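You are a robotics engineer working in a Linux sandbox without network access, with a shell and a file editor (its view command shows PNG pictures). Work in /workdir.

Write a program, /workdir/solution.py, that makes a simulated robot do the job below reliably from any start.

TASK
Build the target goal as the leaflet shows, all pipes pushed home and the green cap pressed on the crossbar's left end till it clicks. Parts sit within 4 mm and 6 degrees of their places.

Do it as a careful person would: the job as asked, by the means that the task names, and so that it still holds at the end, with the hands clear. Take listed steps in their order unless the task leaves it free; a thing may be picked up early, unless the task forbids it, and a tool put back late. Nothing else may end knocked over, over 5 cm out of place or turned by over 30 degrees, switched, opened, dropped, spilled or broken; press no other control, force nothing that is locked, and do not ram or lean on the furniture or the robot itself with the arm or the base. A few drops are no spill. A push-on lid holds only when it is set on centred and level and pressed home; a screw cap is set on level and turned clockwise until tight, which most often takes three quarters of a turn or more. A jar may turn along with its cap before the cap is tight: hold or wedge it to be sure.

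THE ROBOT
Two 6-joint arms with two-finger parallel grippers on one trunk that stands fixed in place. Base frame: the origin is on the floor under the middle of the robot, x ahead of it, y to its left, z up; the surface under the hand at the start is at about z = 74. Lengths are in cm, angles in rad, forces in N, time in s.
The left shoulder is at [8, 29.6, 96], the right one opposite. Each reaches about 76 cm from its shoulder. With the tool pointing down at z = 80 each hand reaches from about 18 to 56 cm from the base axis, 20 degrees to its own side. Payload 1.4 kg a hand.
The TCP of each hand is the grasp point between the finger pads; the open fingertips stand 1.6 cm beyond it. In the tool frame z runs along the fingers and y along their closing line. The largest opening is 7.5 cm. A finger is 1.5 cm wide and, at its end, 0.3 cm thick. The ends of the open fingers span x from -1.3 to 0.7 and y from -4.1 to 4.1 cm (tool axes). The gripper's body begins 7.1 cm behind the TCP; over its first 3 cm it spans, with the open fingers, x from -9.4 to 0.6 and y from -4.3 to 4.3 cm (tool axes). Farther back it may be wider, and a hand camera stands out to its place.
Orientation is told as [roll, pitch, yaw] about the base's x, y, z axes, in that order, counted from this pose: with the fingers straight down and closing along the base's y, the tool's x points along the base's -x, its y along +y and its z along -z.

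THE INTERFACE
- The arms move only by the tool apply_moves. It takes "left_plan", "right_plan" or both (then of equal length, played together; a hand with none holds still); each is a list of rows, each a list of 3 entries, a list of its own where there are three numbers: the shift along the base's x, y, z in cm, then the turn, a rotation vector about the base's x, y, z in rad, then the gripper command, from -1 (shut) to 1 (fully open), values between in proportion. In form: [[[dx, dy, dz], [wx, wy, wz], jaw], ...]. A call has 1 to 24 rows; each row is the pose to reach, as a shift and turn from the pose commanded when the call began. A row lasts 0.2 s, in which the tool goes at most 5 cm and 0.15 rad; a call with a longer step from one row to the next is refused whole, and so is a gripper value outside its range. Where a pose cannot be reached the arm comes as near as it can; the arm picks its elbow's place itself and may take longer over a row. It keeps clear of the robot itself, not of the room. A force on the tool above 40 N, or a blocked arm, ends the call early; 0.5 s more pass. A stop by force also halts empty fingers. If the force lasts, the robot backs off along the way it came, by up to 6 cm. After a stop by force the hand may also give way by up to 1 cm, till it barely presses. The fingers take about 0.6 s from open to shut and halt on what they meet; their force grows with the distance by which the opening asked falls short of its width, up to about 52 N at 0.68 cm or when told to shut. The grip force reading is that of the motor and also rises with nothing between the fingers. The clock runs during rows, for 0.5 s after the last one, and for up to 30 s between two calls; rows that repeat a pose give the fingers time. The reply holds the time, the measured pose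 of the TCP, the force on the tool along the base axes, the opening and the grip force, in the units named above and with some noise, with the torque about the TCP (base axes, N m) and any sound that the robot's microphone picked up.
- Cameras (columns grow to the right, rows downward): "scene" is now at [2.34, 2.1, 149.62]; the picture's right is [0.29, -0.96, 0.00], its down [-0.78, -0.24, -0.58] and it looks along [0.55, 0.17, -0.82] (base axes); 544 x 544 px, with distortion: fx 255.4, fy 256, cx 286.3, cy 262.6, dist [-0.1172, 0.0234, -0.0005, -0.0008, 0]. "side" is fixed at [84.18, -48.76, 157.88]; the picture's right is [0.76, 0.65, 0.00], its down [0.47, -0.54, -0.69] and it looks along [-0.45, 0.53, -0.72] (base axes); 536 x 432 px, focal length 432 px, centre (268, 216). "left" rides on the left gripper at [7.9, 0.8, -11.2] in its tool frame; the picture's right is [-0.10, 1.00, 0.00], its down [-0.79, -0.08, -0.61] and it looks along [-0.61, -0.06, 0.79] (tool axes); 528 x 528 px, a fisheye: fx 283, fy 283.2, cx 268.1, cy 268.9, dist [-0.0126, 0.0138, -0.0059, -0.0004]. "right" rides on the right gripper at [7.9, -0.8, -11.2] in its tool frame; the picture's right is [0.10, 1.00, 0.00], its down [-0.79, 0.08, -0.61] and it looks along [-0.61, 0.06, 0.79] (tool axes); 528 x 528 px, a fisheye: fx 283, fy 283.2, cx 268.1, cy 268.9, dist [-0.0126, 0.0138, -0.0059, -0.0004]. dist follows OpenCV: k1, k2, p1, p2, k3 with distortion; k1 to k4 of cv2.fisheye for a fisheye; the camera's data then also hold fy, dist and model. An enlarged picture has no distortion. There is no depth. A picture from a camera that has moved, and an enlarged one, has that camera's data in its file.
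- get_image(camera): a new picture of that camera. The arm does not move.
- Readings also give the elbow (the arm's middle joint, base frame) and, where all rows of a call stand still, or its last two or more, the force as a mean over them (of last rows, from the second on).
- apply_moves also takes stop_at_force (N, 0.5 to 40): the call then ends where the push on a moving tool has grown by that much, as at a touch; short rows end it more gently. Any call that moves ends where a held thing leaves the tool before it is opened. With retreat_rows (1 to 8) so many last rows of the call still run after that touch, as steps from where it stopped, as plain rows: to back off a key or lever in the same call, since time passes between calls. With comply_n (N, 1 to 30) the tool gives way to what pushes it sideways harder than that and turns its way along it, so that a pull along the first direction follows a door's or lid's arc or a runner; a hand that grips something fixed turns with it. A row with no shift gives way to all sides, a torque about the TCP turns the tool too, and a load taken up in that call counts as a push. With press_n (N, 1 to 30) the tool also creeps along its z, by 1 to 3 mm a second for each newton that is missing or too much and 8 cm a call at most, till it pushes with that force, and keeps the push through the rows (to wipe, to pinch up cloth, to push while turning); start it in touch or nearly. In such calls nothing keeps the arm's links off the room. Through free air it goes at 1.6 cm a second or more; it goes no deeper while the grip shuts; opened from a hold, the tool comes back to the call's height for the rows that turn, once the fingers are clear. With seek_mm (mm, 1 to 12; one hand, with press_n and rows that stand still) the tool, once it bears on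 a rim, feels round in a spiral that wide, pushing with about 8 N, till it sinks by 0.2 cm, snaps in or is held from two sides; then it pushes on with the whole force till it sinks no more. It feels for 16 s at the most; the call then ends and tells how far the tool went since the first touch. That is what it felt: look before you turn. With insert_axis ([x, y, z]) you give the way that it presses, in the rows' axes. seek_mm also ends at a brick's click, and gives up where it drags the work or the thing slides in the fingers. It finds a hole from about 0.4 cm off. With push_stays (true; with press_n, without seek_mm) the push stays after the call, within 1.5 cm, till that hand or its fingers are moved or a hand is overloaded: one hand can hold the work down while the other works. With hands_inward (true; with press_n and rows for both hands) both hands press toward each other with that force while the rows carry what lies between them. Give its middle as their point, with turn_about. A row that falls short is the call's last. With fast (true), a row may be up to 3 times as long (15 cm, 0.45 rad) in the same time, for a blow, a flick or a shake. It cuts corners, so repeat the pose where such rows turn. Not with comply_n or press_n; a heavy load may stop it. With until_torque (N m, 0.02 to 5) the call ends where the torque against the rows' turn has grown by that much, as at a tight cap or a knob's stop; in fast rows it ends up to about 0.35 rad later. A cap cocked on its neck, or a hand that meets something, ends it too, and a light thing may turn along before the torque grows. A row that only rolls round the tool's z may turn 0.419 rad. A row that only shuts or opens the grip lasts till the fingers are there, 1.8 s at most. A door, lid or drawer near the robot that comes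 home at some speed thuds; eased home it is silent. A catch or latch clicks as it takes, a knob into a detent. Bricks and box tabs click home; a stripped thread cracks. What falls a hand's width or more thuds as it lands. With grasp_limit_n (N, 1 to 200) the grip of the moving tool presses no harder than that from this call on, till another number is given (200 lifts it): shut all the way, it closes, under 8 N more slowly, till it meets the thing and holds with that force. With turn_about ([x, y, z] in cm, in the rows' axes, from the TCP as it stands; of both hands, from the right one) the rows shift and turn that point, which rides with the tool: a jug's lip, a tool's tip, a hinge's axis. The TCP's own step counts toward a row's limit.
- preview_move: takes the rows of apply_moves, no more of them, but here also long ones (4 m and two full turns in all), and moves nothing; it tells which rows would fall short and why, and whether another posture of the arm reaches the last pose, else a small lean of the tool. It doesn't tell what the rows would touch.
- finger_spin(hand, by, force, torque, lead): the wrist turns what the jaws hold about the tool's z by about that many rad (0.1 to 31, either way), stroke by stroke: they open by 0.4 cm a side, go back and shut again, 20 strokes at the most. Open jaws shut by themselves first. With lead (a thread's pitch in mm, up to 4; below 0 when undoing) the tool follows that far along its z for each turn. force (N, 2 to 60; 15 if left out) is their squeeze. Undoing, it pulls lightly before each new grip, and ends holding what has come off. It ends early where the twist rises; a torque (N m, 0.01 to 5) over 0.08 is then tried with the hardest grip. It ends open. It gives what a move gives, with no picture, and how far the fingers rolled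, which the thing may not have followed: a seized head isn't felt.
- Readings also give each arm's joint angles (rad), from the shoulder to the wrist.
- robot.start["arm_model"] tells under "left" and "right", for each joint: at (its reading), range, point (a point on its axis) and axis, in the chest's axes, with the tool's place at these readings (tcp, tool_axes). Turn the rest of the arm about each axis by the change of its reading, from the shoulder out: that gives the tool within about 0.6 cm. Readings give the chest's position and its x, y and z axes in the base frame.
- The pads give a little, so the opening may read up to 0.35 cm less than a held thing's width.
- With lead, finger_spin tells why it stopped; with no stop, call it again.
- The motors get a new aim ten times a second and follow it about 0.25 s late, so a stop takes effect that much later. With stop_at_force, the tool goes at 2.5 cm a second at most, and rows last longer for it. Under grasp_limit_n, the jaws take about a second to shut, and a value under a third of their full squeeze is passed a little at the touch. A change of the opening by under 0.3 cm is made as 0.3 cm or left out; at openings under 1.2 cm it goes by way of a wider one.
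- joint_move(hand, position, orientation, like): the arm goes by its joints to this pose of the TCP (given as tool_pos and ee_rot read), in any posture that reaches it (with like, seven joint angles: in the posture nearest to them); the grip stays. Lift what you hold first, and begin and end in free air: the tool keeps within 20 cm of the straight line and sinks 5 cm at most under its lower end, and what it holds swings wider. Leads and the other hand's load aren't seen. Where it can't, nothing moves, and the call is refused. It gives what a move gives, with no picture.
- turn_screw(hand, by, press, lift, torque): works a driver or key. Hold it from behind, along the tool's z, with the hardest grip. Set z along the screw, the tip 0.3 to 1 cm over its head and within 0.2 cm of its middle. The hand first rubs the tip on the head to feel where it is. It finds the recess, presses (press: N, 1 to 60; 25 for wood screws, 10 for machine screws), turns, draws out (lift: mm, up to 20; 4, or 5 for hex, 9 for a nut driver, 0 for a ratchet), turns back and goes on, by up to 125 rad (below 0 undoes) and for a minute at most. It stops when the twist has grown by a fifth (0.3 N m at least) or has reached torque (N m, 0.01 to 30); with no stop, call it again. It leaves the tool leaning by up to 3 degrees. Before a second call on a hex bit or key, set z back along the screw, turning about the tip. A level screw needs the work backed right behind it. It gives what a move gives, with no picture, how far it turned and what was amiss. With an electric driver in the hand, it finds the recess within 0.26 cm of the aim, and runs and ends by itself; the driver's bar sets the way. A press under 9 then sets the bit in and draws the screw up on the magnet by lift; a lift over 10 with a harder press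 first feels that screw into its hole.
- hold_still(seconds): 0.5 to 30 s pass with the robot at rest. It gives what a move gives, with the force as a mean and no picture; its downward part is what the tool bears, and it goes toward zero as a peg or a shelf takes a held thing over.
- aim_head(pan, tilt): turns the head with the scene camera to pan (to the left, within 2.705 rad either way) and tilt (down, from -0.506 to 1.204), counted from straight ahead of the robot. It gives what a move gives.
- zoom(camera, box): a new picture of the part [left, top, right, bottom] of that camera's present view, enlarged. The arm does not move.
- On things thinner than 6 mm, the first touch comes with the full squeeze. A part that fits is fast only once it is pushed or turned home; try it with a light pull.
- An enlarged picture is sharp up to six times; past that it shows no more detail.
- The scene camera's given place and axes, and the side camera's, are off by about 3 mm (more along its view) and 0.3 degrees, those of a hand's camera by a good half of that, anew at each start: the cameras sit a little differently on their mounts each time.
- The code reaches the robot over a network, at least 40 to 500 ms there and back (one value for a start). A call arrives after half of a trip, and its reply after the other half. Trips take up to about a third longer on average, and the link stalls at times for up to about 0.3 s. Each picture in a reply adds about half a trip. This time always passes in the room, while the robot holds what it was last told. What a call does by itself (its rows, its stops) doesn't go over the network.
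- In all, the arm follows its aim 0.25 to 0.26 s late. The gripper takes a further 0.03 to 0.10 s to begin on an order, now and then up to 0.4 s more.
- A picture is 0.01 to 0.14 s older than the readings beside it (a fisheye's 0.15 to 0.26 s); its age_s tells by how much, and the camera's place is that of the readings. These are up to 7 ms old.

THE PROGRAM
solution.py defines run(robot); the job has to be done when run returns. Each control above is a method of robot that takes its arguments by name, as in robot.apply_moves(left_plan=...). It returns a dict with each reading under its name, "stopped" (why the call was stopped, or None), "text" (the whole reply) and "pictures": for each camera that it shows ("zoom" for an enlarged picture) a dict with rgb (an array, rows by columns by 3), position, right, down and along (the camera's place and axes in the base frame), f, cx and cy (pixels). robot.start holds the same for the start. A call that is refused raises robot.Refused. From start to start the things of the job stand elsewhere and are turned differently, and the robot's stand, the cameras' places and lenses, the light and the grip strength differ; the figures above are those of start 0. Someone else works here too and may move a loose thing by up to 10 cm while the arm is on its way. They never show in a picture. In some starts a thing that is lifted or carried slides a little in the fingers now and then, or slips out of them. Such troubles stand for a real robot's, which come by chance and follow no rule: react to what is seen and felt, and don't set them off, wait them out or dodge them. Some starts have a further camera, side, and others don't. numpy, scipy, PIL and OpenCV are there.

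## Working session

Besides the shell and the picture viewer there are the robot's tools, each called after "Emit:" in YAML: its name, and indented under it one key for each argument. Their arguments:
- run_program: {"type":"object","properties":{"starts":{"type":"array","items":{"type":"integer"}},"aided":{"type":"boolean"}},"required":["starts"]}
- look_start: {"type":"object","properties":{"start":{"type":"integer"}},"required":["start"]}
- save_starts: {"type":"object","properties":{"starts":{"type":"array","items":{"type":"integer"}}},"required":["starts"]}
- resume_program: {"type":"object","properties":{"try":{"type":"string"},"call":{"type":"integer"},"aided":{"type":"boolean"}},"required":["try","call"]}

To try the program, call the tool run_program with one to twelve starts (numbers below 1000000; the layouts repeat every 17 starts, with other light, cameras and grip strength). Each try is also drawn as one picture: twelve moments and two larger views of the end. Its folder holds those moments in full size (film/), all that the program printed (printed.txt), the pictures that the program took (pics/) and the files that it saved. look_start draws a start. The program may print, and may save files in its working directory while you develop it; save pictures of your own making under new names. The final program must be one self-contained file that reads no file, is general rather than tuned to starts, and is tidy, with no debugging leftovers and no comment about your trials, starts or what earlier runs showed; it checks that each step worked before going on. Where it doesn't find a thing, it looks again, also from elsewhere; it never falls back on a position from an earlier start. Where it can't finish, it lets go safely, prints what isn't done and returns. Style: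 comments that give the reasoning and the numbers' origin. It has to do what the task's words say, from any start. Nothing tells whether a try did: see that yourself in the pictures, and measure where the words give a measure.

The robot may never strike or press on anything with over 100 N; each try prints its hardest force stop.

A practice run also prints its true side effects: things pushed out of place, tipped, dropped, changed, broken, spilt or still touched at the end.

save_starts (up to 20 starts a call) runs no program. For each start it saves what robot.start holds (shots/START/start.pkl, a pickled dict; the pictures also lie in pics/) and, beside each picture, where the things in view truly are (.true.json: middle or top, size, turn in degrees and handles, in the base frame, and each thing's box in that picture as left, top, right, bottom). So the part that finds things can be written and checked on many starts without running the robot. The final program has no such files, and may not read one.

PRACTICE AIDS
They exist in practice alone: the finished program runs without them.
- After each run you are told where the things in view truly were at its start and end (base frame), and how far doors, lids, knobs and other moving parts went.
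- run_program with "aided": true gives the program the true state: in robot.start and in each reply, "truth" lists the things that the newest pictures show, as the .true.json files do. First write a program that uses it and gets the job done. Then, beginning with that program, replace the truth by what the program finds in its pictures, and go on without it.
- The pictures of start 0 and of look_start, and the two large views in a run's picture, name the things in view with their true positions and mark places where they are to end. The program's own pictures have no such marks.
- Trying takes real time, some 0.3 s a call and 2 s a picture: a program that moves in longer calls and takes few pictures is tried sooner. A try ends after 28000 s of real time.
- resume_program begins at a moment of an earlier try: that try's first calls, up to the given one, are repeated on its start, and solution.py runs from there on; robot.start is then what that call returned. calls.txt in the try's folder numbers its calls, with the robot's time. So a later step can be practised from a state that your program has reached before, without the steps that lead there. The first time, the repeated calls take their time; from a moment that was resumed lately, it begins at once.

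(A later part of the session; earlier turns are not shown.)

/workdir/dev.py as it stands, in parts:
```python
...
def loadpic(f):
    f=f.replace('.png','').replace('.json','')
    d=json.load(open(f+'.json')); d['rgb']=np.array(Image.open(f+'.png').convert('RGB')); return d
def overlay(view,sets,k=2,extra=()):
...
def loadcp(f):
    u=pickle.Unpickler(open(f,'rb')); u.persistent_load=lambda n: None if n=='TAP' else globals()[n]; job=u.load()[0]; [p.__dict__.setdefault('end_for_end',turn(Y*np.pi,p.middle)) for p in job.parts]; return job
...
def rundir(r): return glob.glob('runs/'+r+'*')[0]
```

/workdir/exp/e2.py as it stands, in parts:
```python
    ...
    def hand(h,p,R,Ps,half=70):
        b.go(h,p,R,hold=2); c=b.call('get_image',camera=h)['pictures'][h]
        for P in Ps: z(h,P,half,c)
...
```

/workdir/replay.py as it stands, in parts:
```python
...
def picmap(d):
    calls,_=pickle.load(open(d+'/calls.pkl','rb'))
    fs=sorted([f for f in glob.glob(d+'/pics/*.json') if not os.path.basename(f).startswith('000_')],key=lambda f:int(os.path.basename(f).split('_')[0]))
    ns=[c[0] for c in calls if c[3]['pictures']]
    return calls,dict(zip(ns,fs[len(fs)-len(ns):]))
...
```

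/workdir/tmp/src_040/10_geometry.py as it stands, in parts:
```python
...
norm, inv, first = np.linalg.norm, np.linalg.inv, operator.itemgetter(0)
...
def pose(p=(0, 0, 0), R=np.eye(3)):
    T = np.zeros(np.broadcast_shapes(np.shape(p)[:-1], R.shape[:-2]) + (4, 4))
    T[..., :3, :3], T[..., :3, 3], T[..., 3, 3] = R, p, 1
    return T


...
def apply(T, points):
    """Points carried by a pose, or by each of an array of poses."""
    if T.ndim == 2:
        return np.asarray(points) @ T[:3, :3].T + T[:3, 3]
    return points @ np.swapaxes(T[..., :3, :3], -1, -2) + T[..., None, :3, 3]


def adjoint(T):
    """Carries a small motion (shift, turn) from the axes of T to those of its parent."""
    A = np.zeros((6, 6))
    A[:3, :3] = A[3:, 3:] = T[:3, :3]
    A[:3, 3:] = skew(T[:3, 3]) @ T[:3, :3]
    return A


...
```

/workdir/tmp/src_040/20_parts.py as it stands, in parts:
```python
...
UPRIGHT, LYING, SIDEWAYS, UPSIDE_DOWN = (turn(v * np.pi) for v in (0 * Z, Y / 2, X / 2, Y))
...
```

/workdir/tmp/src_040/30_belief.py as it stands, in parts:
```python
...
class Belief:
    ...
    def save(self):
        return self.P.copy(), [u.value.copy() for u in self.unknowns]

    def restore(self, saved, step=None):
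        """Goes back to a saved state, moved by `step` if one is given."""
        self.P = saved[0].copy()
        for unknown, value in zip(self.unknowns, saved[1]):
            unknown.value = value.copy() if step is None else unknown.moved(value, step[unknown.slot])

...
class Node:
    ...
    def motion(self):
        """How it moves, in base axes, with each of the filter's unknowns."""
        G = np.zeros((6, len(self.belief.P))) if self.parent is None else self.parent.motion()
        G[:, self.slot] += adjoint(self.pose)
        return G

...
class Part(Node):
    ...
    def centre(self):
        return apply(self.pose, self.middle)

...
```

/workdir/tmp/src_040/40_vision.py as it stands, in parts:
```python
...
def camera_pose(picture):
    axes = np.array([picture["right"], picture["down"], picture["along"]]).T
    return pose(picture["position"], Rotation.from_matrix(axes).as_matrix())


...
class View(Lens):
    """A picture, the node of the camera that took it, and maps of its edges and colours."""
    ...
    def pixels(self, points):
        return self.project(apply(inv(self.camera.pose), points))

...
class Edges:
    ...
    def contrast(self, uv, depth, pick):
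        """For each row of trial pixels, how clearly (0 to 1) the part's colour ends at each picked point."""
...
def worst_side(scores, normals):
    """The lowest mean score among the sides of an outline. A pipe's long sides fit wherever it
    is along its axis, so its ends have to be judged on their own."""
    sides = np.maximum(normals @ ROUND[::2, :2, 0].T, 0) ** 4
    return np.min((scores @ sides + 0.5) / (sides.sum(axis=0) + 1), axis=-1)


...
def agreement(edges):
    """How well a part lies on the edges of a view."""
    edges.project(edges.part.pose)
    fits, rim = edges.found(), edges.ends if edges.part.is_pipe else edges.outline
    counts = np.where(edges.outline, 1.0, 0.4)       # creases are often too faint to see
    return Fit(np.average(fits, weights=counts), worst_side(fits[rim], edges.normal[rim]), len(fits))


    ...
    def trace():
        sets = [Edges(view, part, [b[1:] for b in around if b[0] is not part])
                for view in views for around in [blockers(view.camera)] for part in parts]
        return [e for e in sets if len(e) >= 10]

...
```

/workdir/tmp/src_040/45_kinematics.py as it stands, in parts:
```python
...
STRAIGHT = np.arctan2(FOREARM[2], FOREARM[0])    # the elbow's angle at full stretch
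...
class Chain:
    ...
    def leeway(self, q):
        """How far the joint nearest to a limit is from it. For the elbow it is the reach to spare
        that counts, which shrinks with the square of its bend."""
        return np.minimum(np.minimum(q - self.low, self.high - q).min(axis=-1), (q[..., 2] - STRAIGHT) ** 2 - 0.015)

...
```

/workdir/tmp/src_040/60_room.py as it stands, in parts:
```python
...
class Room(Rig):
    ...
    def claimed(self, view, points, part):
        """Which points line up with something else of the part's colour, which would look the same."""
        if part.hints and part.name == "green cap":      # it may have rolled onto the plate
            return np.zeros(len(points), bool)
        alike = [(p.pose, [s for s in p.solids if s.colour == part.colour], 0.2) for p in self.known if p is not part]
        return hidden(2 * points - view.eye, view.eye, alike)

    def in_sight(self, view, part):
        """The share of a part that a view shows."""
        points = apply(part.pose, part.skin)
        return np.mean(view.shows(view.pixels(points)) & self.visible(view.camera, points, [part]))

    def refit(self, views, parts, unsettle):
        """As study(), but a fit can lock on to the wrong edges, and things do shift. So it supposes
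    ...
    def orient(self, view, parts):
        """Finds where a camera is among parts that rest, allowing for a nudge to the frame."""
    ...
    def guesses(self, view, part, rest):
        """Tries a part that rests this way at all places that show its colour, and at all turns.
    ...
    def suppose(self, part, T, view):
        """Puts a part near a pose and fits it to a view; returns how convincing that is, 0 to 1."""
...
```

View /workdir/tmp/m1.png

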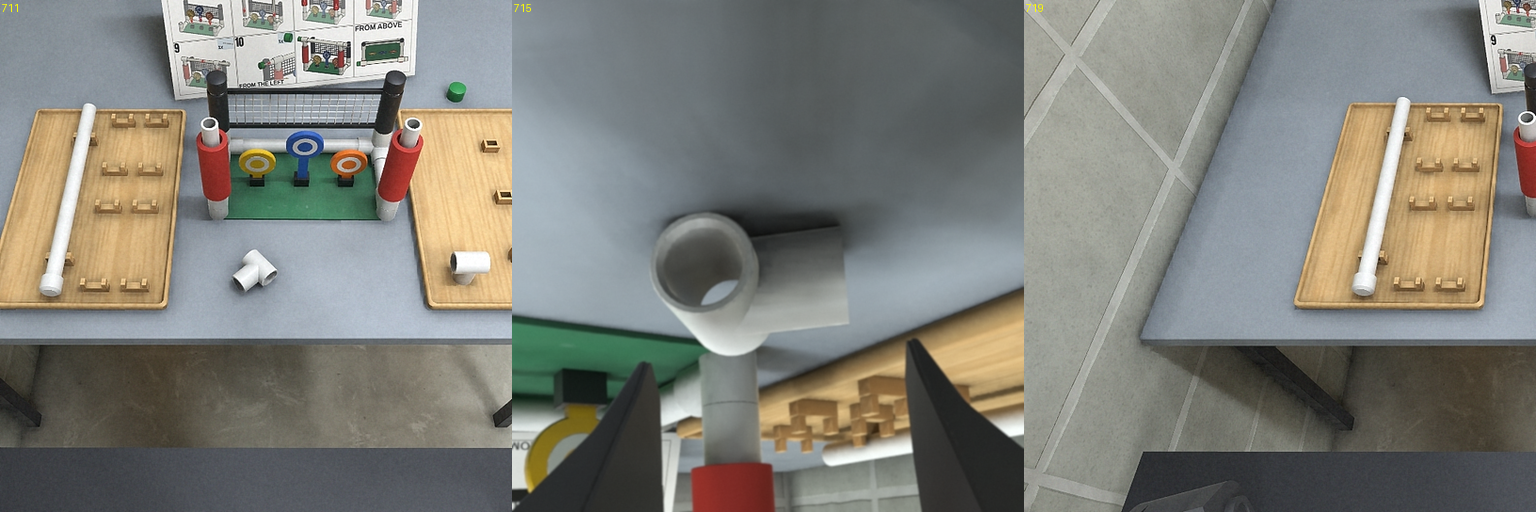

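View /workdir/tmp/m.png

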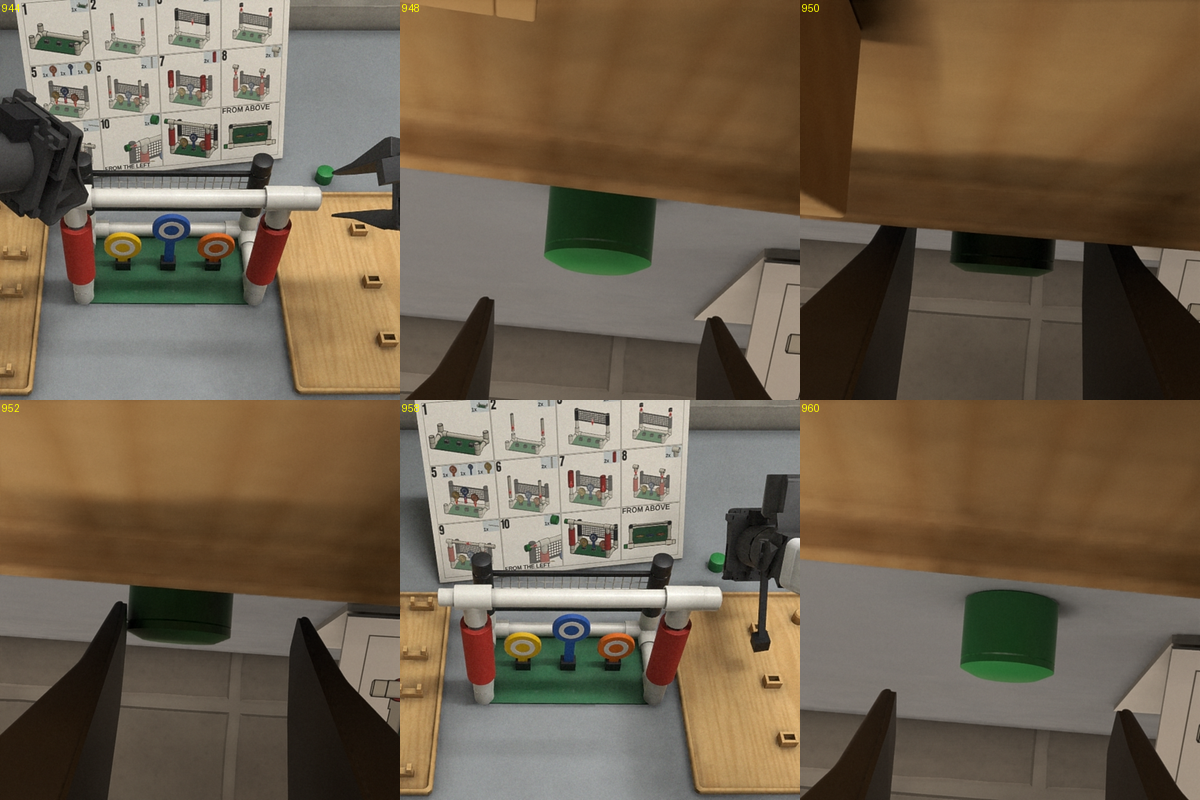

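```bash
cd /workdir; sed -n 75,170p src/30_belief.py; cat src/40_vision.py
```

```text
    def place(self, value, parent=None):
        """Forgets all about it and sets it anew."""
        self.value, self.parent = value, parent
        self.belief.P[self.slot] = 0
        self.belief.P[:, self.slot] = 0

    def attach(self, parent):
        """From now on it rides with another parent; it stays where it is."""
        T, G, P = self.pose, self.motion(), self.belief.P
        if parent is not None:
            G -= parent.motion()
        F = adjoint(inv(T)) @ G
        self.parent, self.value = parent, T if parent is None else inv(parent.pose) @ T
        rows = F @ P
        P[self.slot], P[:, self.slot] = rows, rows.T
        P[self.slot, self.slot] = rows @ F.T


class Part(Node):
    def __init__(self, belief, name, kind):
        super().__init__(belief, np.eye(4), np.zeros(6))
        self.name, self.kind, self.solids = name, kind, kind.solids
        self.colour = kind.solids[0].colour
        self.round = len(kind.twins) > 2
        self.is_pipe = self.round and self.colour == "white"
        self.skin = skin_of(kind.solids, 1.5)
        self.middle = (self.skin.min(axis=0) + self.skin.max(axis=0)) / 2
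        self.reach = norm(self.skin - self.middle, axis=1).max()
        self.end_for_end = turn(Y * np.pi, self.middle)
        self.known = False      # its place is known
        self.fitted = False     # it is part of the goal
        self.seat = None        # where it sits then
        self.holder = None      # the arm that carries it
        self.as_grasped = self.value     # its pose in that arm's hand when the fingers closed
        self.tried = []         # the tool's poses in the grasps tried on it
        self.hints = []         # poses at which to look first, from its loss till it is grasped
        self.refuted = []       # places where it seemed to be since, but was not
        self.was_lost = False

    @property
    def centre(self):
        return apply(self.pose, self.middle)

    def unsettle(self, scale=1.0):
        """Admits a multiple of the shift (cm) and turn (degrees) that commonly goes unnoticed."""
        if self.holder and not self.fitted:      # the pads leave it free to slide and swing
            shift_by, turn_by, axes = (0.15, 0.02, 0.15), (0.3, 2, 0.3), self.holder.hand.pose
        elif self.parent:        # seated on the goal
            shift_by, turn_by, axes = 0.04, 0.3, shift(self.centre)
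        else:
            shift_by, turn_by, axes = (0.12, 0.12, 0.03), (0.2, 0.2, 1.2), shift(self.centre)
        self.loosen(np.multiply(shift_by, scale), np.multiply(turn_by, scale * DEG), axes)

    def rewind(self):
        """Goes back to how it sat when the fingers closed, as later fits seem to have gone astray."""
        self.place(self.as_grasped, self.holder.hand)
        self.unsettle(2)

    def pierces(self, other):
        return distance_to(other.solids, apply(inv(other.pose) @ self.pose, self.skin)).min() < -0.6

    def lose(self):
        """Admits that it is not where it was thought to be."""
        if self.hints:
            self.refuted.append(self.centre)
        self.hints = self.hints or [self.pose]
        self.place(self.pose)
        self.known, self.holder, self.was_lost = False, None, True

    def odds(self, T):
        """A bonus for finding it at this pose. Someone may move a thing by 10 cm, but won't tip it."""
        centre = apply(T, self.middle)
        far = min((norm((centre - apply(hint, self.middle))[:2]) for hint in self.hints), default=0)
        ups = (T @ self.kind.twins)[:, 2, 2]
        as_it_was = bool(self.hints) and far < 12 and np.abs(ups - self.hints[0][2, 2]).min() < 0.3
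        return 0.1 * as_it_was - min(far / 400, 0.1) - 0.2 * any(norm(centre - place) < 2 for place in self.refuted)

    def relabel(self, twin):
        """Counts its pose from another of the turns that look the same."""
        A, P = adjoint(inv(twin)), self.belief.P
        self.value, self.as_grasped = self.value @ twin, self.as_grasped @ twin
        P[self.slot] = A @ P[self.slot]
        P[:, self.slot] = P[:, self.slot] @ A.T

    def pin(self, points, other, direction, values, sigma):
        """Takes in where some of its points lie along a direction of another node or the base."""
        frame = np.eye(4) if other is None else other.pose
        points = apply(inv(frame) @ self.pose, points)
        G = adjoint(inv(frame)) @ (self.motion() - (0 if other is None else other.motion()))
        H = np.c_[direction + 0 * points, np.cross(points, direction)] @ G
        self.belief.observe(H, values - points @ direction, np.full(len(points), sigma))


# ======================================================================================
# Pictures, and fitting the parts' edges to them.
# ======================================================================================

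# Hue (middle and half width, degrees) and least saturation of the kit's colours.
HUES = {"red": (0, 13, 0.5), "orange": (20, 10, 0.66), "yellow": (51, 12, 0.68),
        "green": (120, 56, 0.25), "blue": (222, 25, 0.36)}
# The share of a part's edge points that fit a picture, the same on its worst side, and their number.
Fit = namedtuple("Fit", "share worst points")
FITS = 0.42                  # a wrong pose seldom gets this share, a right one nearly always
ABSENT = 0.25                # below this share a part just isn't there
EDGE_BIAS = np.array([0.4, 0.25, 0.25, 0.2, 0.2])    # pixels, see refine()
BINS = 8                     # edge directions told apart in the coarse search


def ramp(value, low, high):
    return np.clip((value - low) / (high - low), 0, 1)


def sample(image, uv):
    """Bilinear values of an image at a 2-d array of places."""
    return cv2.remap(image, uv.astype(np.float32), None, cv2.INTER_LINEAR,
                     borderMode=cv2.BORDER_REPLICATE)


def camera_pose(picture):
    axes = np.array([picture["right"], picture["down"], picture["along"]]).T
    return pose(picture["position"], Rotation.from_matrix(axes).as_matrix())


def white_balance(picture):
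    """Gains that undo a camera's colour cast: the palest things in sight are white or grey."""
    pixels = np.asarray(picture["rgb"], float).reshape(-1, 3)
    pixels = pixels[pixels.max(axis=1) < 248]
    paleness = pixels.min(axis=1)
    white = np.median(pixels[paleness >= np.quantile(paleness, 0.97)], axis=0)
    return np.clip(white.mean() / white, 0.88, 1.14)


class Lens:
    """The projection of one picture."""

    def __init__(self, picture):
        self.f = np.array([picture["f"], picture.get("fy") or picture["f"]])
        self.c = np.array([picture["cx"], picture["cy"]]) - 0.5   # to pixel indices
        self.dist, self.fisheye = picture.get("dist"), picture.get("model") == "fisheye"
        self.size = np.array(picture["rgb"].shape[1::-1])

    def project(self, points):
        """Pixels of points given in the camera's axes; far outside for those behind it."""
        xy, z = points[..., :2], points[..., 2:]
        if self.fisheye:
            r = norm(xy, axis=-1, keepdims=True) + 1e-9
            angle = np.arctan2(r, z)
            bent = angle * np.polyval([*self.dist[::-1], 1], np.minimum(angle, 1.4) ** 2)
            return xy / r * bent * self.f + self.c
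        xy = np.where(z > 0.1, xy / np.maximum(z, 0.1), 50.0)
        if self.dist is not None:
            k1, k2, p1, p2, k3 = self.dist
            x, y = xy[..., :1], xy[..., 1:]
            rr = np.minimum(x * x + y * y, 3.0)
            xy = (xy * (1 + rr * (k1 + rr * (k2 + rr * k3)) + 2 * (p1 * y + p2 * x))
                  + rr * np.array([p2, p1]))
        return xy * self.f + self.c

    def shows(self, uv, margin=3):
        inside = np.all((uv > margin) & (uv < self.size - 1 - margin), axis=-1)
        if self.fisheye:     # the lens leaves the picture's corners black
            inside &= norm(uv - self.c, axis=-1) < 0.56 * self.size[0] - margin
        return inside


class View(Lens):
    """A picture, the node of the camera that took it, and maps of its edges and colours."""

    def __init__(self, picture, camera, balance=(1, 1, 1)):
        super().__init__(picture)
        self.camera = camera
        self.rgb = np.asarray(picture["rgb"], np.float32) * np.float32(balance)
        self.smooth = cv2.GaussianBlur(self.rgb, (0, 0), 0.9)
        self.gx = cv2.Scharr(self.smooth, cv2.CV_32F, 1, 0, scale=1 / 32)
        self.gy = cv2.Scharr(self.smooth, cv2.CV_32F, 0, 1, scale=1 / 32)
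        # Most of a picture is plain, so a low quantile of the slope measures the grain.
        self.grain = max(0.25, float(np.quantile(np.hypot(self.gx, self.gy)[::3, ::3], 0.35)))
        # A grey table may pass for white or black, but a part is still lighter or darker than it.
        # Likewise the green cap is greener than the frame's plate.
        logs = np.log(self.smooth + 20)
        self.shades = {"white": logs.min(axis=2), "black": -logs.max(axis=2),
                       "green": 1.5 * (logs[..., 1] - logs[..., ::2].max(axis=2))}
        self._colours, self._distances = {}, None

    @property
    def eye(self):
        return self.camera.pose[:3, 3]

    def pixels(self, points):
        return self.project(apply(inv(self.camera.pose), points))

    def index(self, uv):
        """Indices of the nearest pixels in the flattened picture."""
        uv = np.clip(uv + 0.5, 0, self.size - 1).astype(np.int32)
        return uv[..., 1] * self.size[0] + uv[..., 0]

    def colour(self, name):
        """How well each pixel suits a colour of the kit, from 0 to 1."""
        if name not in self._colours:
            hue, sat, val = cv2.split(cv2.cvtColor(self.smooth / 255, cv2.COLOR_RGB2HSV))
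            if name == "white":
                like = ramp(-sat, -0.36, -0.22) * ramp(val, 0.15, 0.33)
            elif name == "black":
                like = ramp(-val, -0.46, -0.32) * ramp(-sat * val, -0.19, -0.11)
            else:
                middle, width, least = HUES[name]
                off = np.abs((hue - middle + 180) % 360 - 180)
                least = least - 0.15 * ramp(val, 0.93, 1)        # glare washes colours out
                like = ramp(width - off, -3, 2) * ramp(sat - least, -0.08, 0.04) * ramp(sat * val, 0.04, 0.1)
            self._colours[name] = like.astype(np.float32)
        return self._colours[name]

    def distances(self):
        """For each edge direction, the distance of each pixel from such an edge."""
        if self._distances is None:
            strongest = np.argmax(self.gx ** 2 + self.gy ** 2, axis=2)[..., None]
            gx, gy = (np.take_along_axis(g, strongest, 2)[..., 0] for g in (self.gx, self.gy))
            low = 1.2 + 1.5 * self.grain
            edge = cv2.Canny(np.int16(gx * 50), np.int16(gy * 50), low * 50, low * 100, L2gradient=True) > 0
            angle = np.arctan2(gy, gx) * BINS / np.pi
            self._distances = np.array([
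                cv2.distanceTransform(
                    np.uint8(~(edge & (np.abs((angle - k + BINS / 2) % BINS - BINS / 2) < 1))),
                    cv2.DIST_L2, 3) for k in range(BINS)])
        return self._distances


def hidden(points, eye, blockers):
    """Which points are hidden by any of the blockers, each (pose, solids, growth)."""
    result = np.zeros(len(points), bool)
    rays = unit(points - eye)
    for T, solids, grow in blockers:
        back = inv(T)
        local, local_eye, local_rays = apply(back, points), apply(back, eye), rays @ T[:3, :3]
        for solid in solids:
            to = solid.centre - local_eye
            near = (to @ to - (local_rays @ to) ** 2 < (solid.reach + abs(grow) * 2) ** 2) & ~result
            if near.any():
                result[near] = solid.hides(local[near], local_eye, grow)
    return result


class Edges:
    """Points along the edges of a part that a view should show, some pixels apart."""

    def __init__(self, view, part, blockers=(), T=None, spacing=5.0):
        T = part.pose if T is None else T
        eye = view.eye
        local_eye = apply(inv(T), eye)
        self.view, self.part = view, part
        columns = [[], [], [], [], []]
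        for solid in part.solids:
            if solid.colour:
                step = spacing * max(norm(solid.centre - local_eye) - solid.reach / 2, 5) / view.f[0]
                for points, tangent, out, outline in solid.edges(local_eye, step):
                    n = len(points)
                    values = (points, np.broadcast_to(tangent, (n, 3)), np.broadcast_to(out, (n, 3)),
                              np.broadcast_to(outline, n), np.full(n, solid.colour))
                    for column, value in zip(columns, values):
                        column.append(value)
        columns = [np.concatenate(column) for column in columns]
        points = apply(T, columns[0])
        keep = view.shows(view.pixels(points))
        keep[keep] = ~hidden(points[keep], eye, [(T, part.solids, -0.02), *blockers])
        self.points, self.tangents, self.outward, self.outline, self.colours = (c[keep] for c in columns)
        self.project(T)

    def __len__(self):
        return len(self.points)

    @property
    def ends(self):
        """Which points outline the last 2 cm of a pipe, at either end."""
        middle = self.part.middle[2]
        return self.outline & (np.abs(self.points[:, 2] - middle) > middle - 2)

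    def project(self, T):
        """Sets the points' pixels, normals, and pixel motion per motion of the part."""
        to_camera = inv(self.view.camera.pose) @ T
        points = apply(to_camera, self.points)
        self.uv = self.view.project(points)
        slope = np.stack([self.view.project(points + 1e-3 * axis) - self.uv
                          for axis in to_camera[:3, :3].T], axis=2) * 1e3
        along = unit(np.einsum("nij,nj->ni", slope, self.tangents))
        normal = along[:, ::-1] * [1, -1]
        outward = np.einsum("nij,nj,ni->n", slope, self.outward, normal)
        self.normal = normal * np.where(outward < 0, -1, 1)[:, None]
        self.flow = np.concatenate([slope, np.cross(self.points[:, None], slope)], axis=2)

    def motion(self):
        """How the part moves against the camera, in its own axes, with each unknown."""
        return adjoint(inv(self.part.pose)) @ (self.part.motion() - self.view.camera.motion())

    def colour_at(self, offsets):
        """How well the picture suits the part's colour at these offsets along each normal."""
        like = np.zeros((len(self), len(offsets)))
        for name in set(self.colours):
            pick = self.colours == name
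            like[pick] = sample(self.view.colour(name), self.across(offsets)[pick])
        return like

    def across(self, offsets):
        return self.uv[:, None] + offsets[None, :, None] * self.normal[:, None]

    def match(self, reach):
        """Offset along its normal of each point's likeliest edge, and a weight from 0 to 1."""
        view, rows = self.view, np.arange(len(self))
        offsets = np.arange(-np.ceil(reach) - 1, np.ceil(reach) + 2)
        tangent = self.normal[:, ::-1] * [1, -1]
        line = self.across(offsets)
        gx, gy = (sum(sample(g, line + k * tangent[:, None]) for k in (-1.2, 0, 1.2)) / 3
                  for g in (view.gx, view.gy))
        nx, ny = self.normal[:, 0, None, None], self.normal[:, 1, None, None]
        rise = gx * nx + gy * ny
        across, along = norm(rise, axis=2), norm(gx * ny - gy * nx, axis=2)
        before, here, after = across[:, :-2], across[:, 1:-1], across[:, 2:]
        floor = 0.6 + 2.0 * view.grain
        good = (here >= before) & (here > after) & (here > floor) & (along[:, 1:-1] < 0.45 * here)
        # An outline has the part's colour inside it, and that of a black part can't darken outward.
        coloured = np.maximum(*(self.colour_at(offsets[1:-1] - depth) for depth in (2, 4))) > 0.3
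        darkens = (self.colours == "black")[:, None] & (rise[:, 1:-1].sum(axis=2) < -12)
        good &= ~self.outline[:, None] | coloured & ~darkens
        strength = good * here / (here + 3 * floor)
        best = np.argmax(strength * np.sqrt(here) * np.exp(-(offsets[1:-1] / reach) ** 2), axis=1)
        a, b, c = before[rows, best], here[rows, best], after[rows, best]
        peak = np.clip((a - c) / np.minimum(2 * (a - 2 * b + c), -1e-6), -0.5, 0.5)
        return offsets[1:-1][best] + peak, strength[rows, best]

    def found(self):
        """Which points lie on an edge of the picture; enlarged pictures are a little softer."""
        offset, weight = self.match(2.5)
        return (weight > 0) & (np.abs(offset) < 1.2 + self.view.f[0] / 1500)

    def contrast(self, uv, depth, pick):
        """For each row of trial pixels, how clearly (0 to 1) the part's colour ends at each picked point."""
        inside, outside = (self.view.index(uv + k * depth * self.normal[pick]) for k in (-1, 1))
        result = np.zeros(inside.shape)
        for name in set(self.colours[pick]):
            some, like = self.colours[pick] == name, self.view.colour(name).ravel()
            shade = self.view.shades.get(name, like).ravel()
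            result[:, some] = like[inside[:, some]] * ramp(shade[inside[:, some]] - shade[outside[:, some]], 0.05, 0.3)
        return result

    def misfit(self, uv, reach, pick):
        """Mean cost of the picked points for each row of trial pixels: 0 if edges and colours suit."""
        view, normal, index = self.view, self.normal[pick], self.view.index
        bins = np.round(np.arctan2(normal[:, 1], normal[:, 0]) * BINS / np.pi).astype(np.int32) % BINS
        cost = np.minimum(view.distances().ravel()[index(uv) + bins * view.size.prod()] / reach, 1)
        for name in set(self.colours[pick]):
            rim = (self.colours[pick] == name) & self.outline[pick]
            like = view.colour(name).ravel()
            cost[:, rim] += 0.6 * (1 - like[index(uv[:, rim] - 3 * normal[rim])])
            if name != "white":
                cost[:, rim] += 0.3 * like[index(uv[:, rim] + 3 * normal[rim])]
        return cost.mean(axis=1)


def coarse_step(belief, edge_sets, rng):
    """Searches the poses that the belief allows for the one whose edges suit the picture
    best, by narrowing a cloud of random trials, and returns the step to it."""
    total = sum(len(e) for e in edge_sets)
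    picks = [rng.permutation(len(e))[:max(8, 200 * len(e) // total)] for e in edge_sets]
    flow = np.concatenate([(e.flow[k] @ e.motion()).reshape(-1, len(belief.P))
                           for e, k in zip(edge_sets, picks)])
    variance, axes = np.linalg.eigh(belief.P)
    root = axes * np.sqrt(np.maximum(variance, 0))
    variance, axes = np.linalg.eigh((flow @ root).T @ (flow @ root) / (len(flow) / 2))
    sway = np.sqrt(variance[variance > 1.0])         # pixels per standard deviation
    if len(sway) == 0 or sway.max() < 2:
        return np.zeros(len(belief.P))
    basis = root @ axes[:, variance > 1.0]
    moves = np.float32(flow @ basis)
    reach = np.clip(sway.max() / 3, 3, 14)
    trials = rng.normal(size=(int(np.clip(200 * sway.max(), 600, 5000)), len(sway))) * 1.4
    trials[0] = 0
    while True:
        shifts = (np.float32(trials) @ moves.T).reshape(len(trials), -1, 2)
        cost, start = 0.004 * np.sum(trials ** 2, axis=1), 0
        for e, k in zip(edge_sets, picks):
            uv = np.float32(e.uv[k]) + shifts[:, start:start + len(k)]
            cost += e.misfit(uv, reach, k) * len(k) / shifts.shape[1]
            start += len(k)
        best = trials[np.argsort(cost)[:30]]
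        if reach < 2.2:
            return basis @ best[0]
        reach *= 0.75
        scatter = rng.normal(size=(600, len(sway))) * np.minimum(0.6 * reach / sway, 0.7)
        trials = np.vstack([best, np.repeat(best, 20, axis=0) + scatter])


def refine(belief, edge_sets, prior, step, reaches):
    """Iterated Kalman update from the edges found near the predicted ones."""
    P = prior[0]
    for reach in reaches:
        belief.restore(prior, step)
        blocks = []
        for e in edge_sets:
            e.project(e.part.pose)
            # Blur, glare and shading make a part look a little fatter, shifted or squashed. No
            # number of points averages that out, so these are five more unknowns.
            nx, ny = e.normal.T
            J = np.c_[np.einsum("nij,ni->nj", e.flow, e.normal),
                      e.outline, nx, ny, nx * nx - ny * ny, 2 * nx * ny]
            blocks.append((J, *e.match(reach)))
        G = np.vstack([e.motion() for e in edge_sets])
        GP = G @ P
        S, start = GP @ G.T, G @ step
        change = np.zeros((len(blocks), 11))
        for width in (2 * reach, reach, max(0.6 * reach, 1.5)):
            info, pull, biases = np.zeros_like(S), np.zeros(len(S)), []
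            for i, ((J, offset, weight), e) in enumerate(zip(blocks, edge_sets)):
                k = slice(6 * i, 6 * i + 6)
                w = weight * np.maximum(1 - ((offset - J @ change[i]) / width) ** 2, 0) ** 2
                sums = (J.T * w) @ np.c_[J, offset]
                biases.append(inv(sums[6:, 6:11] + np.diag(EDGE_BIAS ** -2)) @ sums[6:])
                sums = sums[:6] - sums[:6, 6:11] @ biases[-1]
                H, g = sums[:, :6], sums[:, 11]
                # The model, too, is only good to 0.1 mm and 0.1 degree.
                A = adjoint(shift(e.points.mean(axis=0)))
                damp = inv(np.eye(6) + H @ A @ np.diag(sigmas(0.01, 0.1 * DEG) ** 2) @ A.T)
                info[k, k], pull[k] = damp @ H, damp @ (g + H @ start[k])
            gain = inv(np.eye(len(S)) + info @ S)
            change[:, :6] = (S @ gain @ pull - start).reshape(-1, 6)
            change[:, 6:] = [bias[:, 11] - bias[:, :6] @ c[:6] for bias, c in zip(biases, change)]
        step = GP.T @ gain @ pull
    belief.restore(prior, step)
    shrink = GP.T @ gain @ info @ GP
    belief.P = P - (shrink + shrink.T) / 2
    return step


def worst_side(scores, normals):
    """The lowest mean score among the sides of an outline. A pipe's long sides fit wherever it
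    is along its axis, so its ends have to be judged on their own."""
    sides = np.maximum(normals @ ROUND[::2, :2, 0].T, 0) ** 4
    return np.min((scores @ sides + 0.5) / (sides.sum(axis=0) + 1), axis=-1)


def best_places(edges, pick, T, places, scale):
    """Shifts the outline of a part at pose T to places 1 cm apart, then more finely around the best
    of them. Returns the few poses that suit best, each with its cost."""
    edges.project(shift(places.mean(axis=0)) @ T)
    for steps in ([0], [-0.33, 0, 0.33]):
        places = (places[:, None] + list(itertools.product(steps, steps, [0]))).reshape(-1, 3)
        uv = edges.view.pixels(places[:, None] + apply(T, edges.points[pick]))
        contrast = edges.contrast(uv, 0.6 * scale, pick)
        costs = (edges.misfit(uv, scale, pick) - contrast.mean(axis=1)
                 - worst_side(contrast, edges.normal[pick]) / 2)
        order = np.argsort(costs)[:10]
        places = places[order]
    return [(cost, shift(place) @ T) for cost, place in zip(costs[order], places)]


def agreement(edges):
    """How well a part lies on the edges of a view."""
    edges.project(edges.part.pose)
    fits, rim = edges.found(), edges.ends if edges.part.is_pipe else edges.outline
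    counts = np.where(edges.outline, 1.0, 0.4)       # creases are often too faint to see
    return Fit(np.average(fits, weights=counts), worst_side(fits[rim], edges.normal[rim]), len(fits))


def overall(fits):
    """One Fit for several: a geometric mean, so that a good one can't make up for a bad one."""
    if not fits:
        return Fit(0.5, 0.3, 0)
    share, worst, points = np.array(list(fits)).T
    means = np.exp(np.average(np.log(np.maximum([share, worst], 0.05)), 1, np.minimum(points, 80)))
    return Fit(*means, points.sum())


def fit(belief, views, parts, blockers, rng):
    """Updates the belief from the edges of these parts in all the views at once, leaving out
    parts that fit badly. Returns the Fit of each part in sight."""
    def trace():
        sets = [Edges(view, part, [b[1:] for b in around if b[0] is not part])
                for view in views for around in [blockers(view.camera)] for part in parts]
        return [e for e in sets if len(e) >= 10]

    prior, results = belief.save(), {}
    while sets := trace():
        step = coarse_step(belief, sets, rng)
        for reaches in ((5, 3.5), (2.5, 2)):
            belief.restore(prior, step)
            sets = trace() or sets
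            step = refine(belief, sets, prior, step, reaches)
        seen = [part for part in parts if any(e.part is part for e in sets)]
        results.update({part: overall([agreement(e) for e in sets if e.part is part]) for part in seen})
        parts = [part for part in seen if results[part].share > FITS]
        if parts == seen:
            break
        belief.restore(prior)
    return results
```

```bash
cd /workdir; (python3 - 040_start160 948,950,952,954,960,962 < replay.py > tmp/o1.txt 2>&1 & python3 - 040_start177 712,715 < replay.py > tmp/o2.txt 2>&1; wait); tail -3 tmp/o1.txt tmp/o2.txt; cat src/45_kinematics.py; cat > tmp/t1.py <<'E'
from dev import *
d=rundir('040_start177'); calls,pm=picmap(d)
job=loadcp('tmp/st_040_start177_712.pkl')
tee=[p for p in job.parts if p.name=='tee' and not p.known][0]
pic=loadpic(pm[711]); job.head.value=camera_pose(pic); v=View(pic,job.scene,job.balances['scene'])
saved=job.belief.save()
for k,rest in enumerate(tee.kind.rests):
    for cost,T in job.guesses(v,tee,rest):
        s=job.suppose(tee,T,v); print(k,round(cost,2),apply(T,tee.middle),T[:3,2],'->',round(s,2),tee.centre,tee.pose[:3,2]); job.belief.restore(saved); tee.known=False
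E
python3 - < tmp/t1.py
```

```text
# ======================================================================================
# The arms' kinematics, for arrays of postures at once. The link lengths are those of
# robot.start["arm_model"].
# ======================================================================================

JOINTS = [0, 1, 3, 4, 5, 6]          # the third of the seven listed joints is a dummy
SHOULDER_OUT, UPPER_ARM, FOREARM, WRIST_LINK = 2.0, 26.4, np.array([24.5, 0, 6.0]), 7.4
STRAIGHT = np.arctan2(FOREARM[2], FOREARM[0])    # the elbow's angle at full stretch
WRIST = np.array([-4.4, 0, -16.63])  # where the last two axes cross, in the tool frame
DOWN = np.diag([-1.0, 1.0, -1.0])    # tool axes with the fingers straight down
AHEAD = rot(-Y * np.pi / 2) @ DOWN   # and with the fingers straight ahead


def tool_axes(yaw=0.0, pitch=0.0):
    """A positive pitch swings the fingers from straight down to ahead."""
    return spin(Z, yaw) @ spin(-Y, pitch) @ DOWN


class Chain:
    def __init__(self, model, chest):
        self.base = chest + np.array([*model["point"][0][:2], model["point"][1][2]])
        self.side = np.sign(self.base[1])
        self.low, self.high = np.array(model["range"])[JOINTS].T
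        # A straight elbow and a wrist bent square steer badly, so both are left out.
        self.low[2], self.low[4], self.high[4] = STRAIGHT + 0.08, 0.2, np.pi - 0.2

    def links(self, q):
        """The tool's pose, and a point on each joint's axis with its direction."""
        q = np.moveaxis(q, -1, 0)
        plane = spin(Z, -self.side * q[0])
        fore = plane @ spin(Y, q[1] + q[2] - np.pi / 2)
        link = fore @ spin(Y, q[3])
        palm = link @ spin(Z, self.side * (q[4] - np.pi / 2))
        R = palm @ spin(X, -self.side * q[5]) @ AHEAD
        shoulder = self.base + plane[..., 0] * SHOULDER_OUT
        elbow = shoulder + (plane @ spin(Y, q[1]))[..., 2] * UPPER_ARM
        knuckle = elbow + fore @ FOREARM
        wrist = knuckle + link[..., 0] * WRIST_LINK
        points = [self.base + 0 * wrist, shoulder, elbow, knuckle, wrist, wrist]
        axes = [-self.side * plane[..., 2], *[plane[..., 1]] * 3,
                self.side * link[..., 2], -self.side * palm[..., 0]]
        return pose(wrist - R @ WRIST, R), np.stack(points, -2), np.stack(axes, -2)

    def forward(self, q):
        return self.links(q)[0]

    def inverse(self, T):
        """Joint angles, elbow up, for a tool pose. Out of reach, the elbow is left nearly straight."""
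        R = T[..., :3, :3]
        x, y, z = np.moveaxis(T[..., :3, 3] + R @ WRIST - self.base, -1, 0)
        yaw = np.arctan2(y, x)
        M = spin(Z, -yaw) @ R @ AHEAD.T
        dip = np.arctan2(-M[..., 2, 0], M[..., 0, 0])
        out, up = np.hypot(x, y) - SHOULDER_OUT - WRIST_LINK * np.cos(dip), z + WRIST_LINK * np.sin(dip)
        a, b = UPPER_ARM, norm(FOREARM)
        bend = np.arccos(np.clip((out ** 2 + up ** 2 - a * a - b * b) / (2 * a * b), -1, np.cos(0.12)))
        shoulder = np.arctan2(out, up) - np.arctan2(b * np.sin(bend), a + b * np.cos(bend))
        elbow = bend + STRAIGHT
        return np.stack([-self.side * yaw, shoulder, elbow, dip - shoulder - elbow + np.pi / 2,
                         np.pi / 2 + self.side * np.arcsin(np.clip(M[..., 1, 0], -1, 1)),
                         self.side * np.arctan2(M[..., 1, 2], M[..., 1, 1])], -1)

    def leeway(self, q):
        """How far the joint nearest to a limit is from it. For the elbow it is the reach to spare
        that counts, which shrinks with the square of its bend."""
        return np.minimum(np.minimum(q - self.low, self.high - q).min(axis=-1), (q[..., 2] - STRAIGHT) ** 2 - 0.015)

    def weight(self, q):
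        """Torque of the arm's weight about each joint (N m), from rough masses (kg)."""
        T, points, axes = self.links(q)
        masses = ((1.4, (points[1] + points[2]) / 2, 1), (1.0, (points[2] + points[3]) / 2, 2),
                  (0.4, points[3], 2), (0.4, points[4] + 4 * self.side * axes[4], 3),
                  (1.0, apply(T, (-4.4, 0, -11)), 5))
        return sum(0.098 * kg * np.sum(np.cross(Z, at - points) * axes, axis=1) * (np.arange(6) <= last)
                   for kg, at, last in masses)

    def limbs(self, q):
        """Rods (end, end, radius) that enclose the arm as far as the wrist."""
        _, points, axes = self.links(q)
        _, shoulder, elbow, knuckle, wrist, _ = np.moveaxis(points, -2, 0)
        crook = elbow + 0.2 * (knuckle - elbow + np.cross(knuckle - elbow, axes[..., 1, :]))
        motor = wrist + 6.0 * self.side * axes[..., 4, :]
        return [(shoulder, elbow, 4.8), (elbow, crook, 4.8), (crook, knuckle, 3.8),
                (knuckle, motor, 4.0), (motor, wrist, 3.8)]


0 -0.71 [40.67   0.67  76.877] [0. 0. 1.] -> 0.25 [40.21   0.942 76.302] [-0.002  0.003  1.   ]
0 -0.67 [40.67   0.67  76.877] [0. 0. 1.] -> 0.53 [40.599  0.582 76.254] [-0.002  0.003  1.   ]
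0 -0.64 [ 78.33  -20.67   76.877] [0. 0. 1.] -> 0.17 [ 78.13  -19.009  76.897] [0. 0. 1.]
0 -0.51 [ 78.33  -20.33   76.877] [0. 0. 1.] -> 0.15 [ 78.353 -20.412  76.957] [ 0.002 -0.007  1.   ]
0 -0.34 [ 77.    -17.     76.877] [0. 0. 1.] -> 0.14 [ 77.486 -18.1    77.412] [ 0.001 -0.001  1.   ]
0 -0.34 [73.67  10.67  76.877] [0. 0. 1.] -> 0 [73.67  10.67  76.877] [0. 0. 1.]
1 -0.97 [41.822  0.814 75.77 ] [ 0.693 -0.721  0.   ] -> 0.52 [41.607  0.786 75.472] [ 0.658 -0.753  0.001]
1 -0.64 [67.143  8.822 75.77 ] [ 0.121 -0.993  0.   ] -> 0.17 [66.841  9.1   75.379] [-0.043 -0.999 -0.001]
1 -0.57 [41.839  0.072 75.77 ] [0.429 0.903 0.   ] -> 0 [41.839  0.072 75.77 ] [0.429 0.903 0.   ]
1 -0.47 [42.178  0.386 75.77 ] [-0.971 -0.239  0.   ] -> 0 [42.178  0.386 75.77 ] [-0.971 -0.239 -0.   ]
1 -0.4 [ 67.249 -23.779  75.77 ] [-0.355 -0.935  0.   ] -> 0 [ 67.091 -23.365  75.197] [-0.379 -0.926 -0.   ]
1 -0.35 [ 79.171 -20.48   75.77 ] [0.987 0.16  0.   ] -> 0 [ 79.171 -20.48   75.77 ] [ 0.987  0.16  -0.   ]
2 -0.76 [66.67   8.813 76.49 ] [ 0. -1.  0.] -> 0.15 [66.463  8.82  76.182] [-0.076 -0.997 -0.   ]
2 -0.51 [57.846 10.171 76.49 ] [ 0.991 -0.134  0.   ] -> 0 [57.846 10.171 76.49 ] [ 0.991 -0.134  0.   ]
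2 -0.5 [41.111  0.436 76.49 ] [ 0.658 -0.753  0.   ] -> 0 [41.111  0.436 76.49 ] [ 0.658 -0.753  0.   ]
2 -0.38 [ 77.939 -19.349  76.49 ] [ 0.513 -0.858  0.   ] -> 0 [ 77.939 -19.349  76.49 ] [ 0.513 -0.858  0.   ]
2 -0.34 [69.458  9.633 76.49 ] [ 0.951 -0.309  0.   ] -> 0.3 [69.245  9.671 76.387] [ 0.924 -0.383 -0.001]
2 -0.34 [ 66.721 -23.689  76.49 ] [-0.513 -0.858  0.   ] -> 0.17 [ 66.639 -23.248  75.992] [-0.545 -0.839  0.   ]tail: option used in invalid context -- 3
```

```bash
cd /workdir; cat >> tmp/t1.py <<'E'
ims=[]
for rest,i in ((LYING,0),(UPRIGHT,1)):
  T=job.guesses(v,tee,rest)[i][1]
  for rep in range(3):
    s=job.suppose(tee,T,v); e=job.trace(v,tee,tee.pose); rim=e.outline
    c=e.contrast(e.uv[None,rim],3,rim)[0]
    print(s,agreement(e),c.mean(),worst_side(c,e.normal[rim]),job.in_sight(v,tee),job.claimed(v,apply(tee.pose,e.points[rim]),tee).mean(),tee.centre)
    u,w=(v.pixels(tee.centre[None])[0]*6).astype(int); ims.append(overlay(v,[e],6)[w-200:w+200,u-200:u+200]); job.belief.restore(saved); tee.known=False
Image.fromarray(np.vstack([np.hstack(ims[:3]),np.hstack(ims[3:])])).save('tmp/m.png')
E
python3 - < tmp/t1.py | tail -n 6
```

```text
0.5241275777146992 Fit(share=np.float64(0.7328767123287672), worst=np.float64(0.39016128681735), points=129) 0.5799958623945713 0.2627882100677848 1.0 0.0 [41.608  0.786 75.471]
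0.5298702979181196 Fit(share=np.float64(0.7374429223744292), worst=np.float64(0.39009903745439833), points=129) 0.584244430810213 0.27405289701077296 1.0 0.0 [41.6    0.783 75.487]
0.5298657798210975 Fit(share=np.float64(0.7374429223744292), worst=np.float64(0.39008875953581373), points=129) 0.584244430810213 0.2740573251194469 1.0 0.0 [41.599  0.783 75.487]
0.5370731591763558 Fit(share=np.float64(0.6374269005847952), worst=np.float64(0.280128208585497), points=90) 0.6872604530718591 0.5538500964504203 1.0 0.0 [40.522  0.586 76.821]
0.4688205055278182 Fit(share=np.float64(0.39210526315789473), worst=np.float64(0.2528331422667391), points=97) 0.6601301628735757 0.4677697430739579 1.0 0.0 [40.351  0.643 76.614]
0.46887167920765543 Fit(share=np.float64(0.4236842105263158), worst=np.float64(0.28621269545767325), points=97) 0.6601301628735757 0.4679743722055843 1.0 0.0 [40.344  0.649 76.623]
```

View /workdir/tmp/m.png

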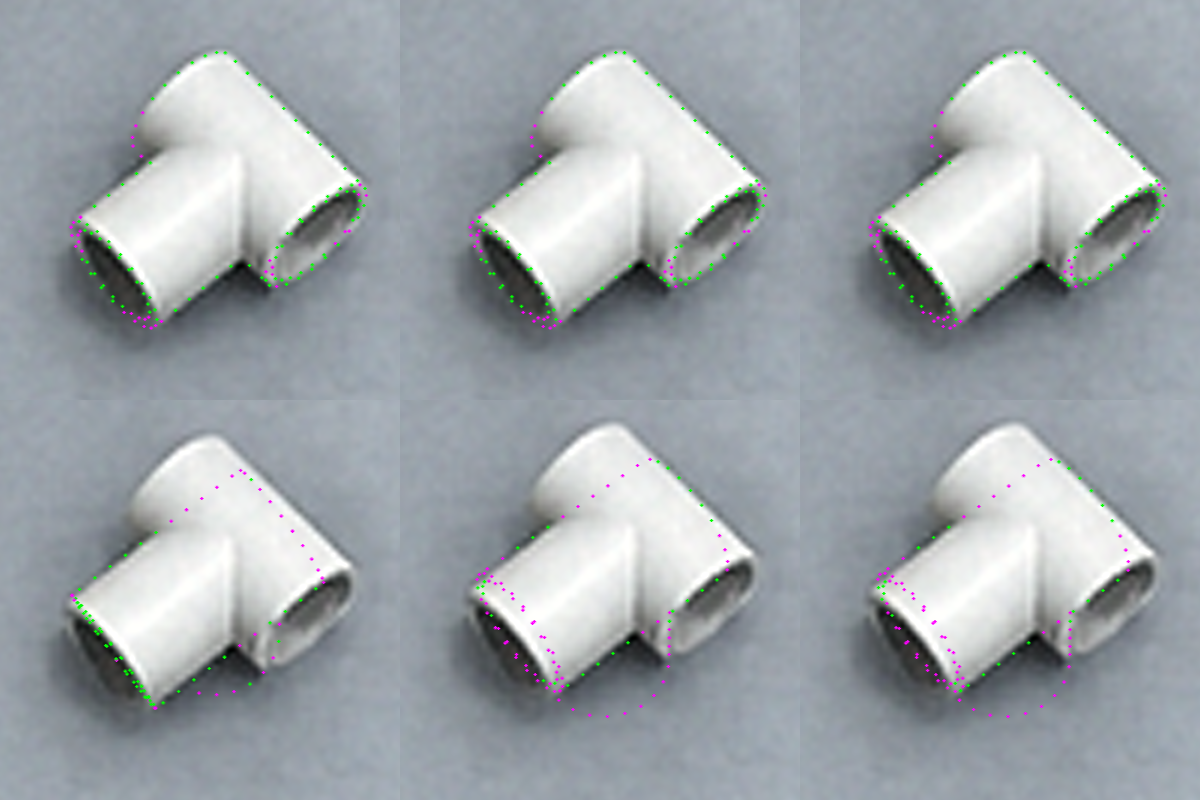

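```bash
cd /workdir; cat > tmp/t2.py <<'E'
from dev import *
d=rundir('040_start160'); calls,pm=picmap(d); ims=[]
for n in (948,950,952,960):
    job=loadcp('tmp/st_040_start160_%d.pkl'%n); cap=[p for p in job.parts if p.name=='green cap'][0]; a=job.right
    v=View(loadpic(pm[n]),a.camera,job.balances['right'])
    G=adjoint(inv(a.hand.pose))@(cap.motion()-a.hand.motion()); sd=np.sqrt(np.diag(G@job.belief.P@G.T))
    print(n,'rel',apply(inv(a.hand.pose),cap.centre),'sd',sd[:3],'q',a.q,'lee',a.leeway(a.q).round(3),'cam',a.camera.pose[:3,3],cap.centre)
    im0=overlay(v,[job.trace(v,cap,cap.pose)],1)
    job.orient(v,[p for p in job.known if p is not cap]); print('  after orient',apply(inv(a.hand.pose),cap.centre))
    r=job.refit([v],[cap],cap.unsettle); print('  ',r.get(cap),apply(inv(a.hand.pose),cap.centre),cap.centre,a.hand.pose[:3,3])
    ims.append(np.vstack([cv2.resize(i,(360,360),interpolation=cv2.INTER_AREA) for i in (im0,overlay(v,[job.trace(v,cap,cap.pose)],1))]))
Image.fromarray(np.hstack(ims)).save('tmp/m.png'); print(a.low,a.high,STRAIGHT)
E
python3 - < tmp/t2.py; W=120 ./lg.sh 040_start177 809 821 "view" | grep "tee:"; W=170 ./lg.sh 038_start126 1020 1200 "route green|view r.* greenc|grip|move" | sed -n '/route green/,+14p' | head -20; sed -n '/^class Tube/,/^class Hull/p' src/10_geometry.py | sed -n '/def edges/,/def hides/p'
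```

```text
948 rel [0.388 0.042 6.045] sd [0.157 0.5   0.144] q [-0.079  1.155  1.058  0.042  1.478 -0.097] lee 0.653 cam [ 58.597 -35.58   79.439] [ 76.702 -33.624  74.773]
  after orient [0.458 0.04  6.079]
   Fit(share=np.float64(0.4828532235939643), worst=np.float64(0.05000000000000001), points=np.float64(171.0)) [0.434 0.061 6.05 ] [ 76.717 -33.603  74.787] [ 72.222 -33.867  78.852]
950 rel [-0.097 -0.109  1.43 ] sd [0.163 0.14  0.151] q [-0.062  1.448  0.585  0.232  1.522 -0.056] lee 0.104 cam [ 61.891 -34.634  76.39 ] [ 76.717 -33.603  74.787]
  after orient [-0.766  0.618  0.581]
   Fit(share=np.float64(0.05000000000000001), worst=np.float64(0.05133831871354287), points=np.float64(23.0)) [-0.766  0.618  0.581] [ 76.716 -33.603  74.786] [ 75.786 -34.23   74.565]
952 rel [ 0.331 -0.261  1.487] sd [0.246 0.195 0.294] q [-0.053  1.392  0.664  0.189  1.52  -0.042] lee 0.165 cam [ 62.085 -34.461  76.548] [ 76.716 -33.603  74.786]
  after orient [ 0.039 -0.046  1.726]
   Fit(share=np.float64(0.07084468664850137), worst=np.float64(0.05000000000000001), points=np.float64(172.0)) [ 0.039 -0.046  1.726] [ 76.715 -33.604  74.786] [ 75.381 -33.574  75.882]
960 rel [ 0.235 -0.098  5.972] sd [0.177 0.439 0.183] q [-0.063  1.148  1.07   0.034  1.516 -0.054] lee 0.673 cam [ 58.512 -34.72   79.299] [ 76.714 -33.604  74.786]
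  after orient [ 0.456 -0.262  6.079]
   Fit(share=np.float64(0.8292682926829269), worst=np.float64(0.556910904211327), points=np.float64(154.0)) [-1.199  0.352  8.167] [ 79.323 -32.96   74.815] [ 72.154 -33.417  78.896]
[-2.583 -1.536  0.32  -1.536  0.2   -2.059] [3.019 2.059 3.054 1.536 2.942 2.059] 0.2401710078601731
#814 view l709 n3 tee:26/5
#816 view l585 n3 tee:17/5
#818 view l584 n3 tee:16/5
#820 view l590 n3 tee:32/5
    def edges(self, eye, step):
        """Yields points, tangents, outward directions and whether each is on the outline."""
        side = eye - self.a - (eye - self.a) @ self.axis * self.axis
        if norm(side) > self.radius * 1.05:
            cos = self.radius / norm(side)
            across = np.cross(self.axis, unit(side)) * np.sqrt(1 - cos ** 2)
            line = self.a + spread(self.length, step) * (self.b - self.a)
            for out in (unit(side) * cos + across, unit(side) * cos - across):
                yield line + out * self.radius, self.axis, out, True
        for shown, centre, face in zip(self.ends, (self.a, self.b), (-self.axis, self.axis)):
            if not shown:
                continue
            out = self._spokes(self.radius, step, 12)
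            rim, tangent = centre + out * self.radius, np.cross(self.axis, out)
            facing = (eye - centre) @ face > 0
            outline = (np.sum((eye - rim) * out, axis=1) > 0) != facing
            seen = outline | facing
            outer = (np.sum((eye - rim) * (out + face), axis=1) > 0) == facing
            rim -= self.chamfer * np.where((outer & outline)[:, None], face, out)
            yield rim[seen], tangent[seen], out[seen] + face, outline[seen]
            if self.bore and facing:
                yield centre + out * self.bore, tangent, -out, False

    def hides(self, points, eye, grow):
```

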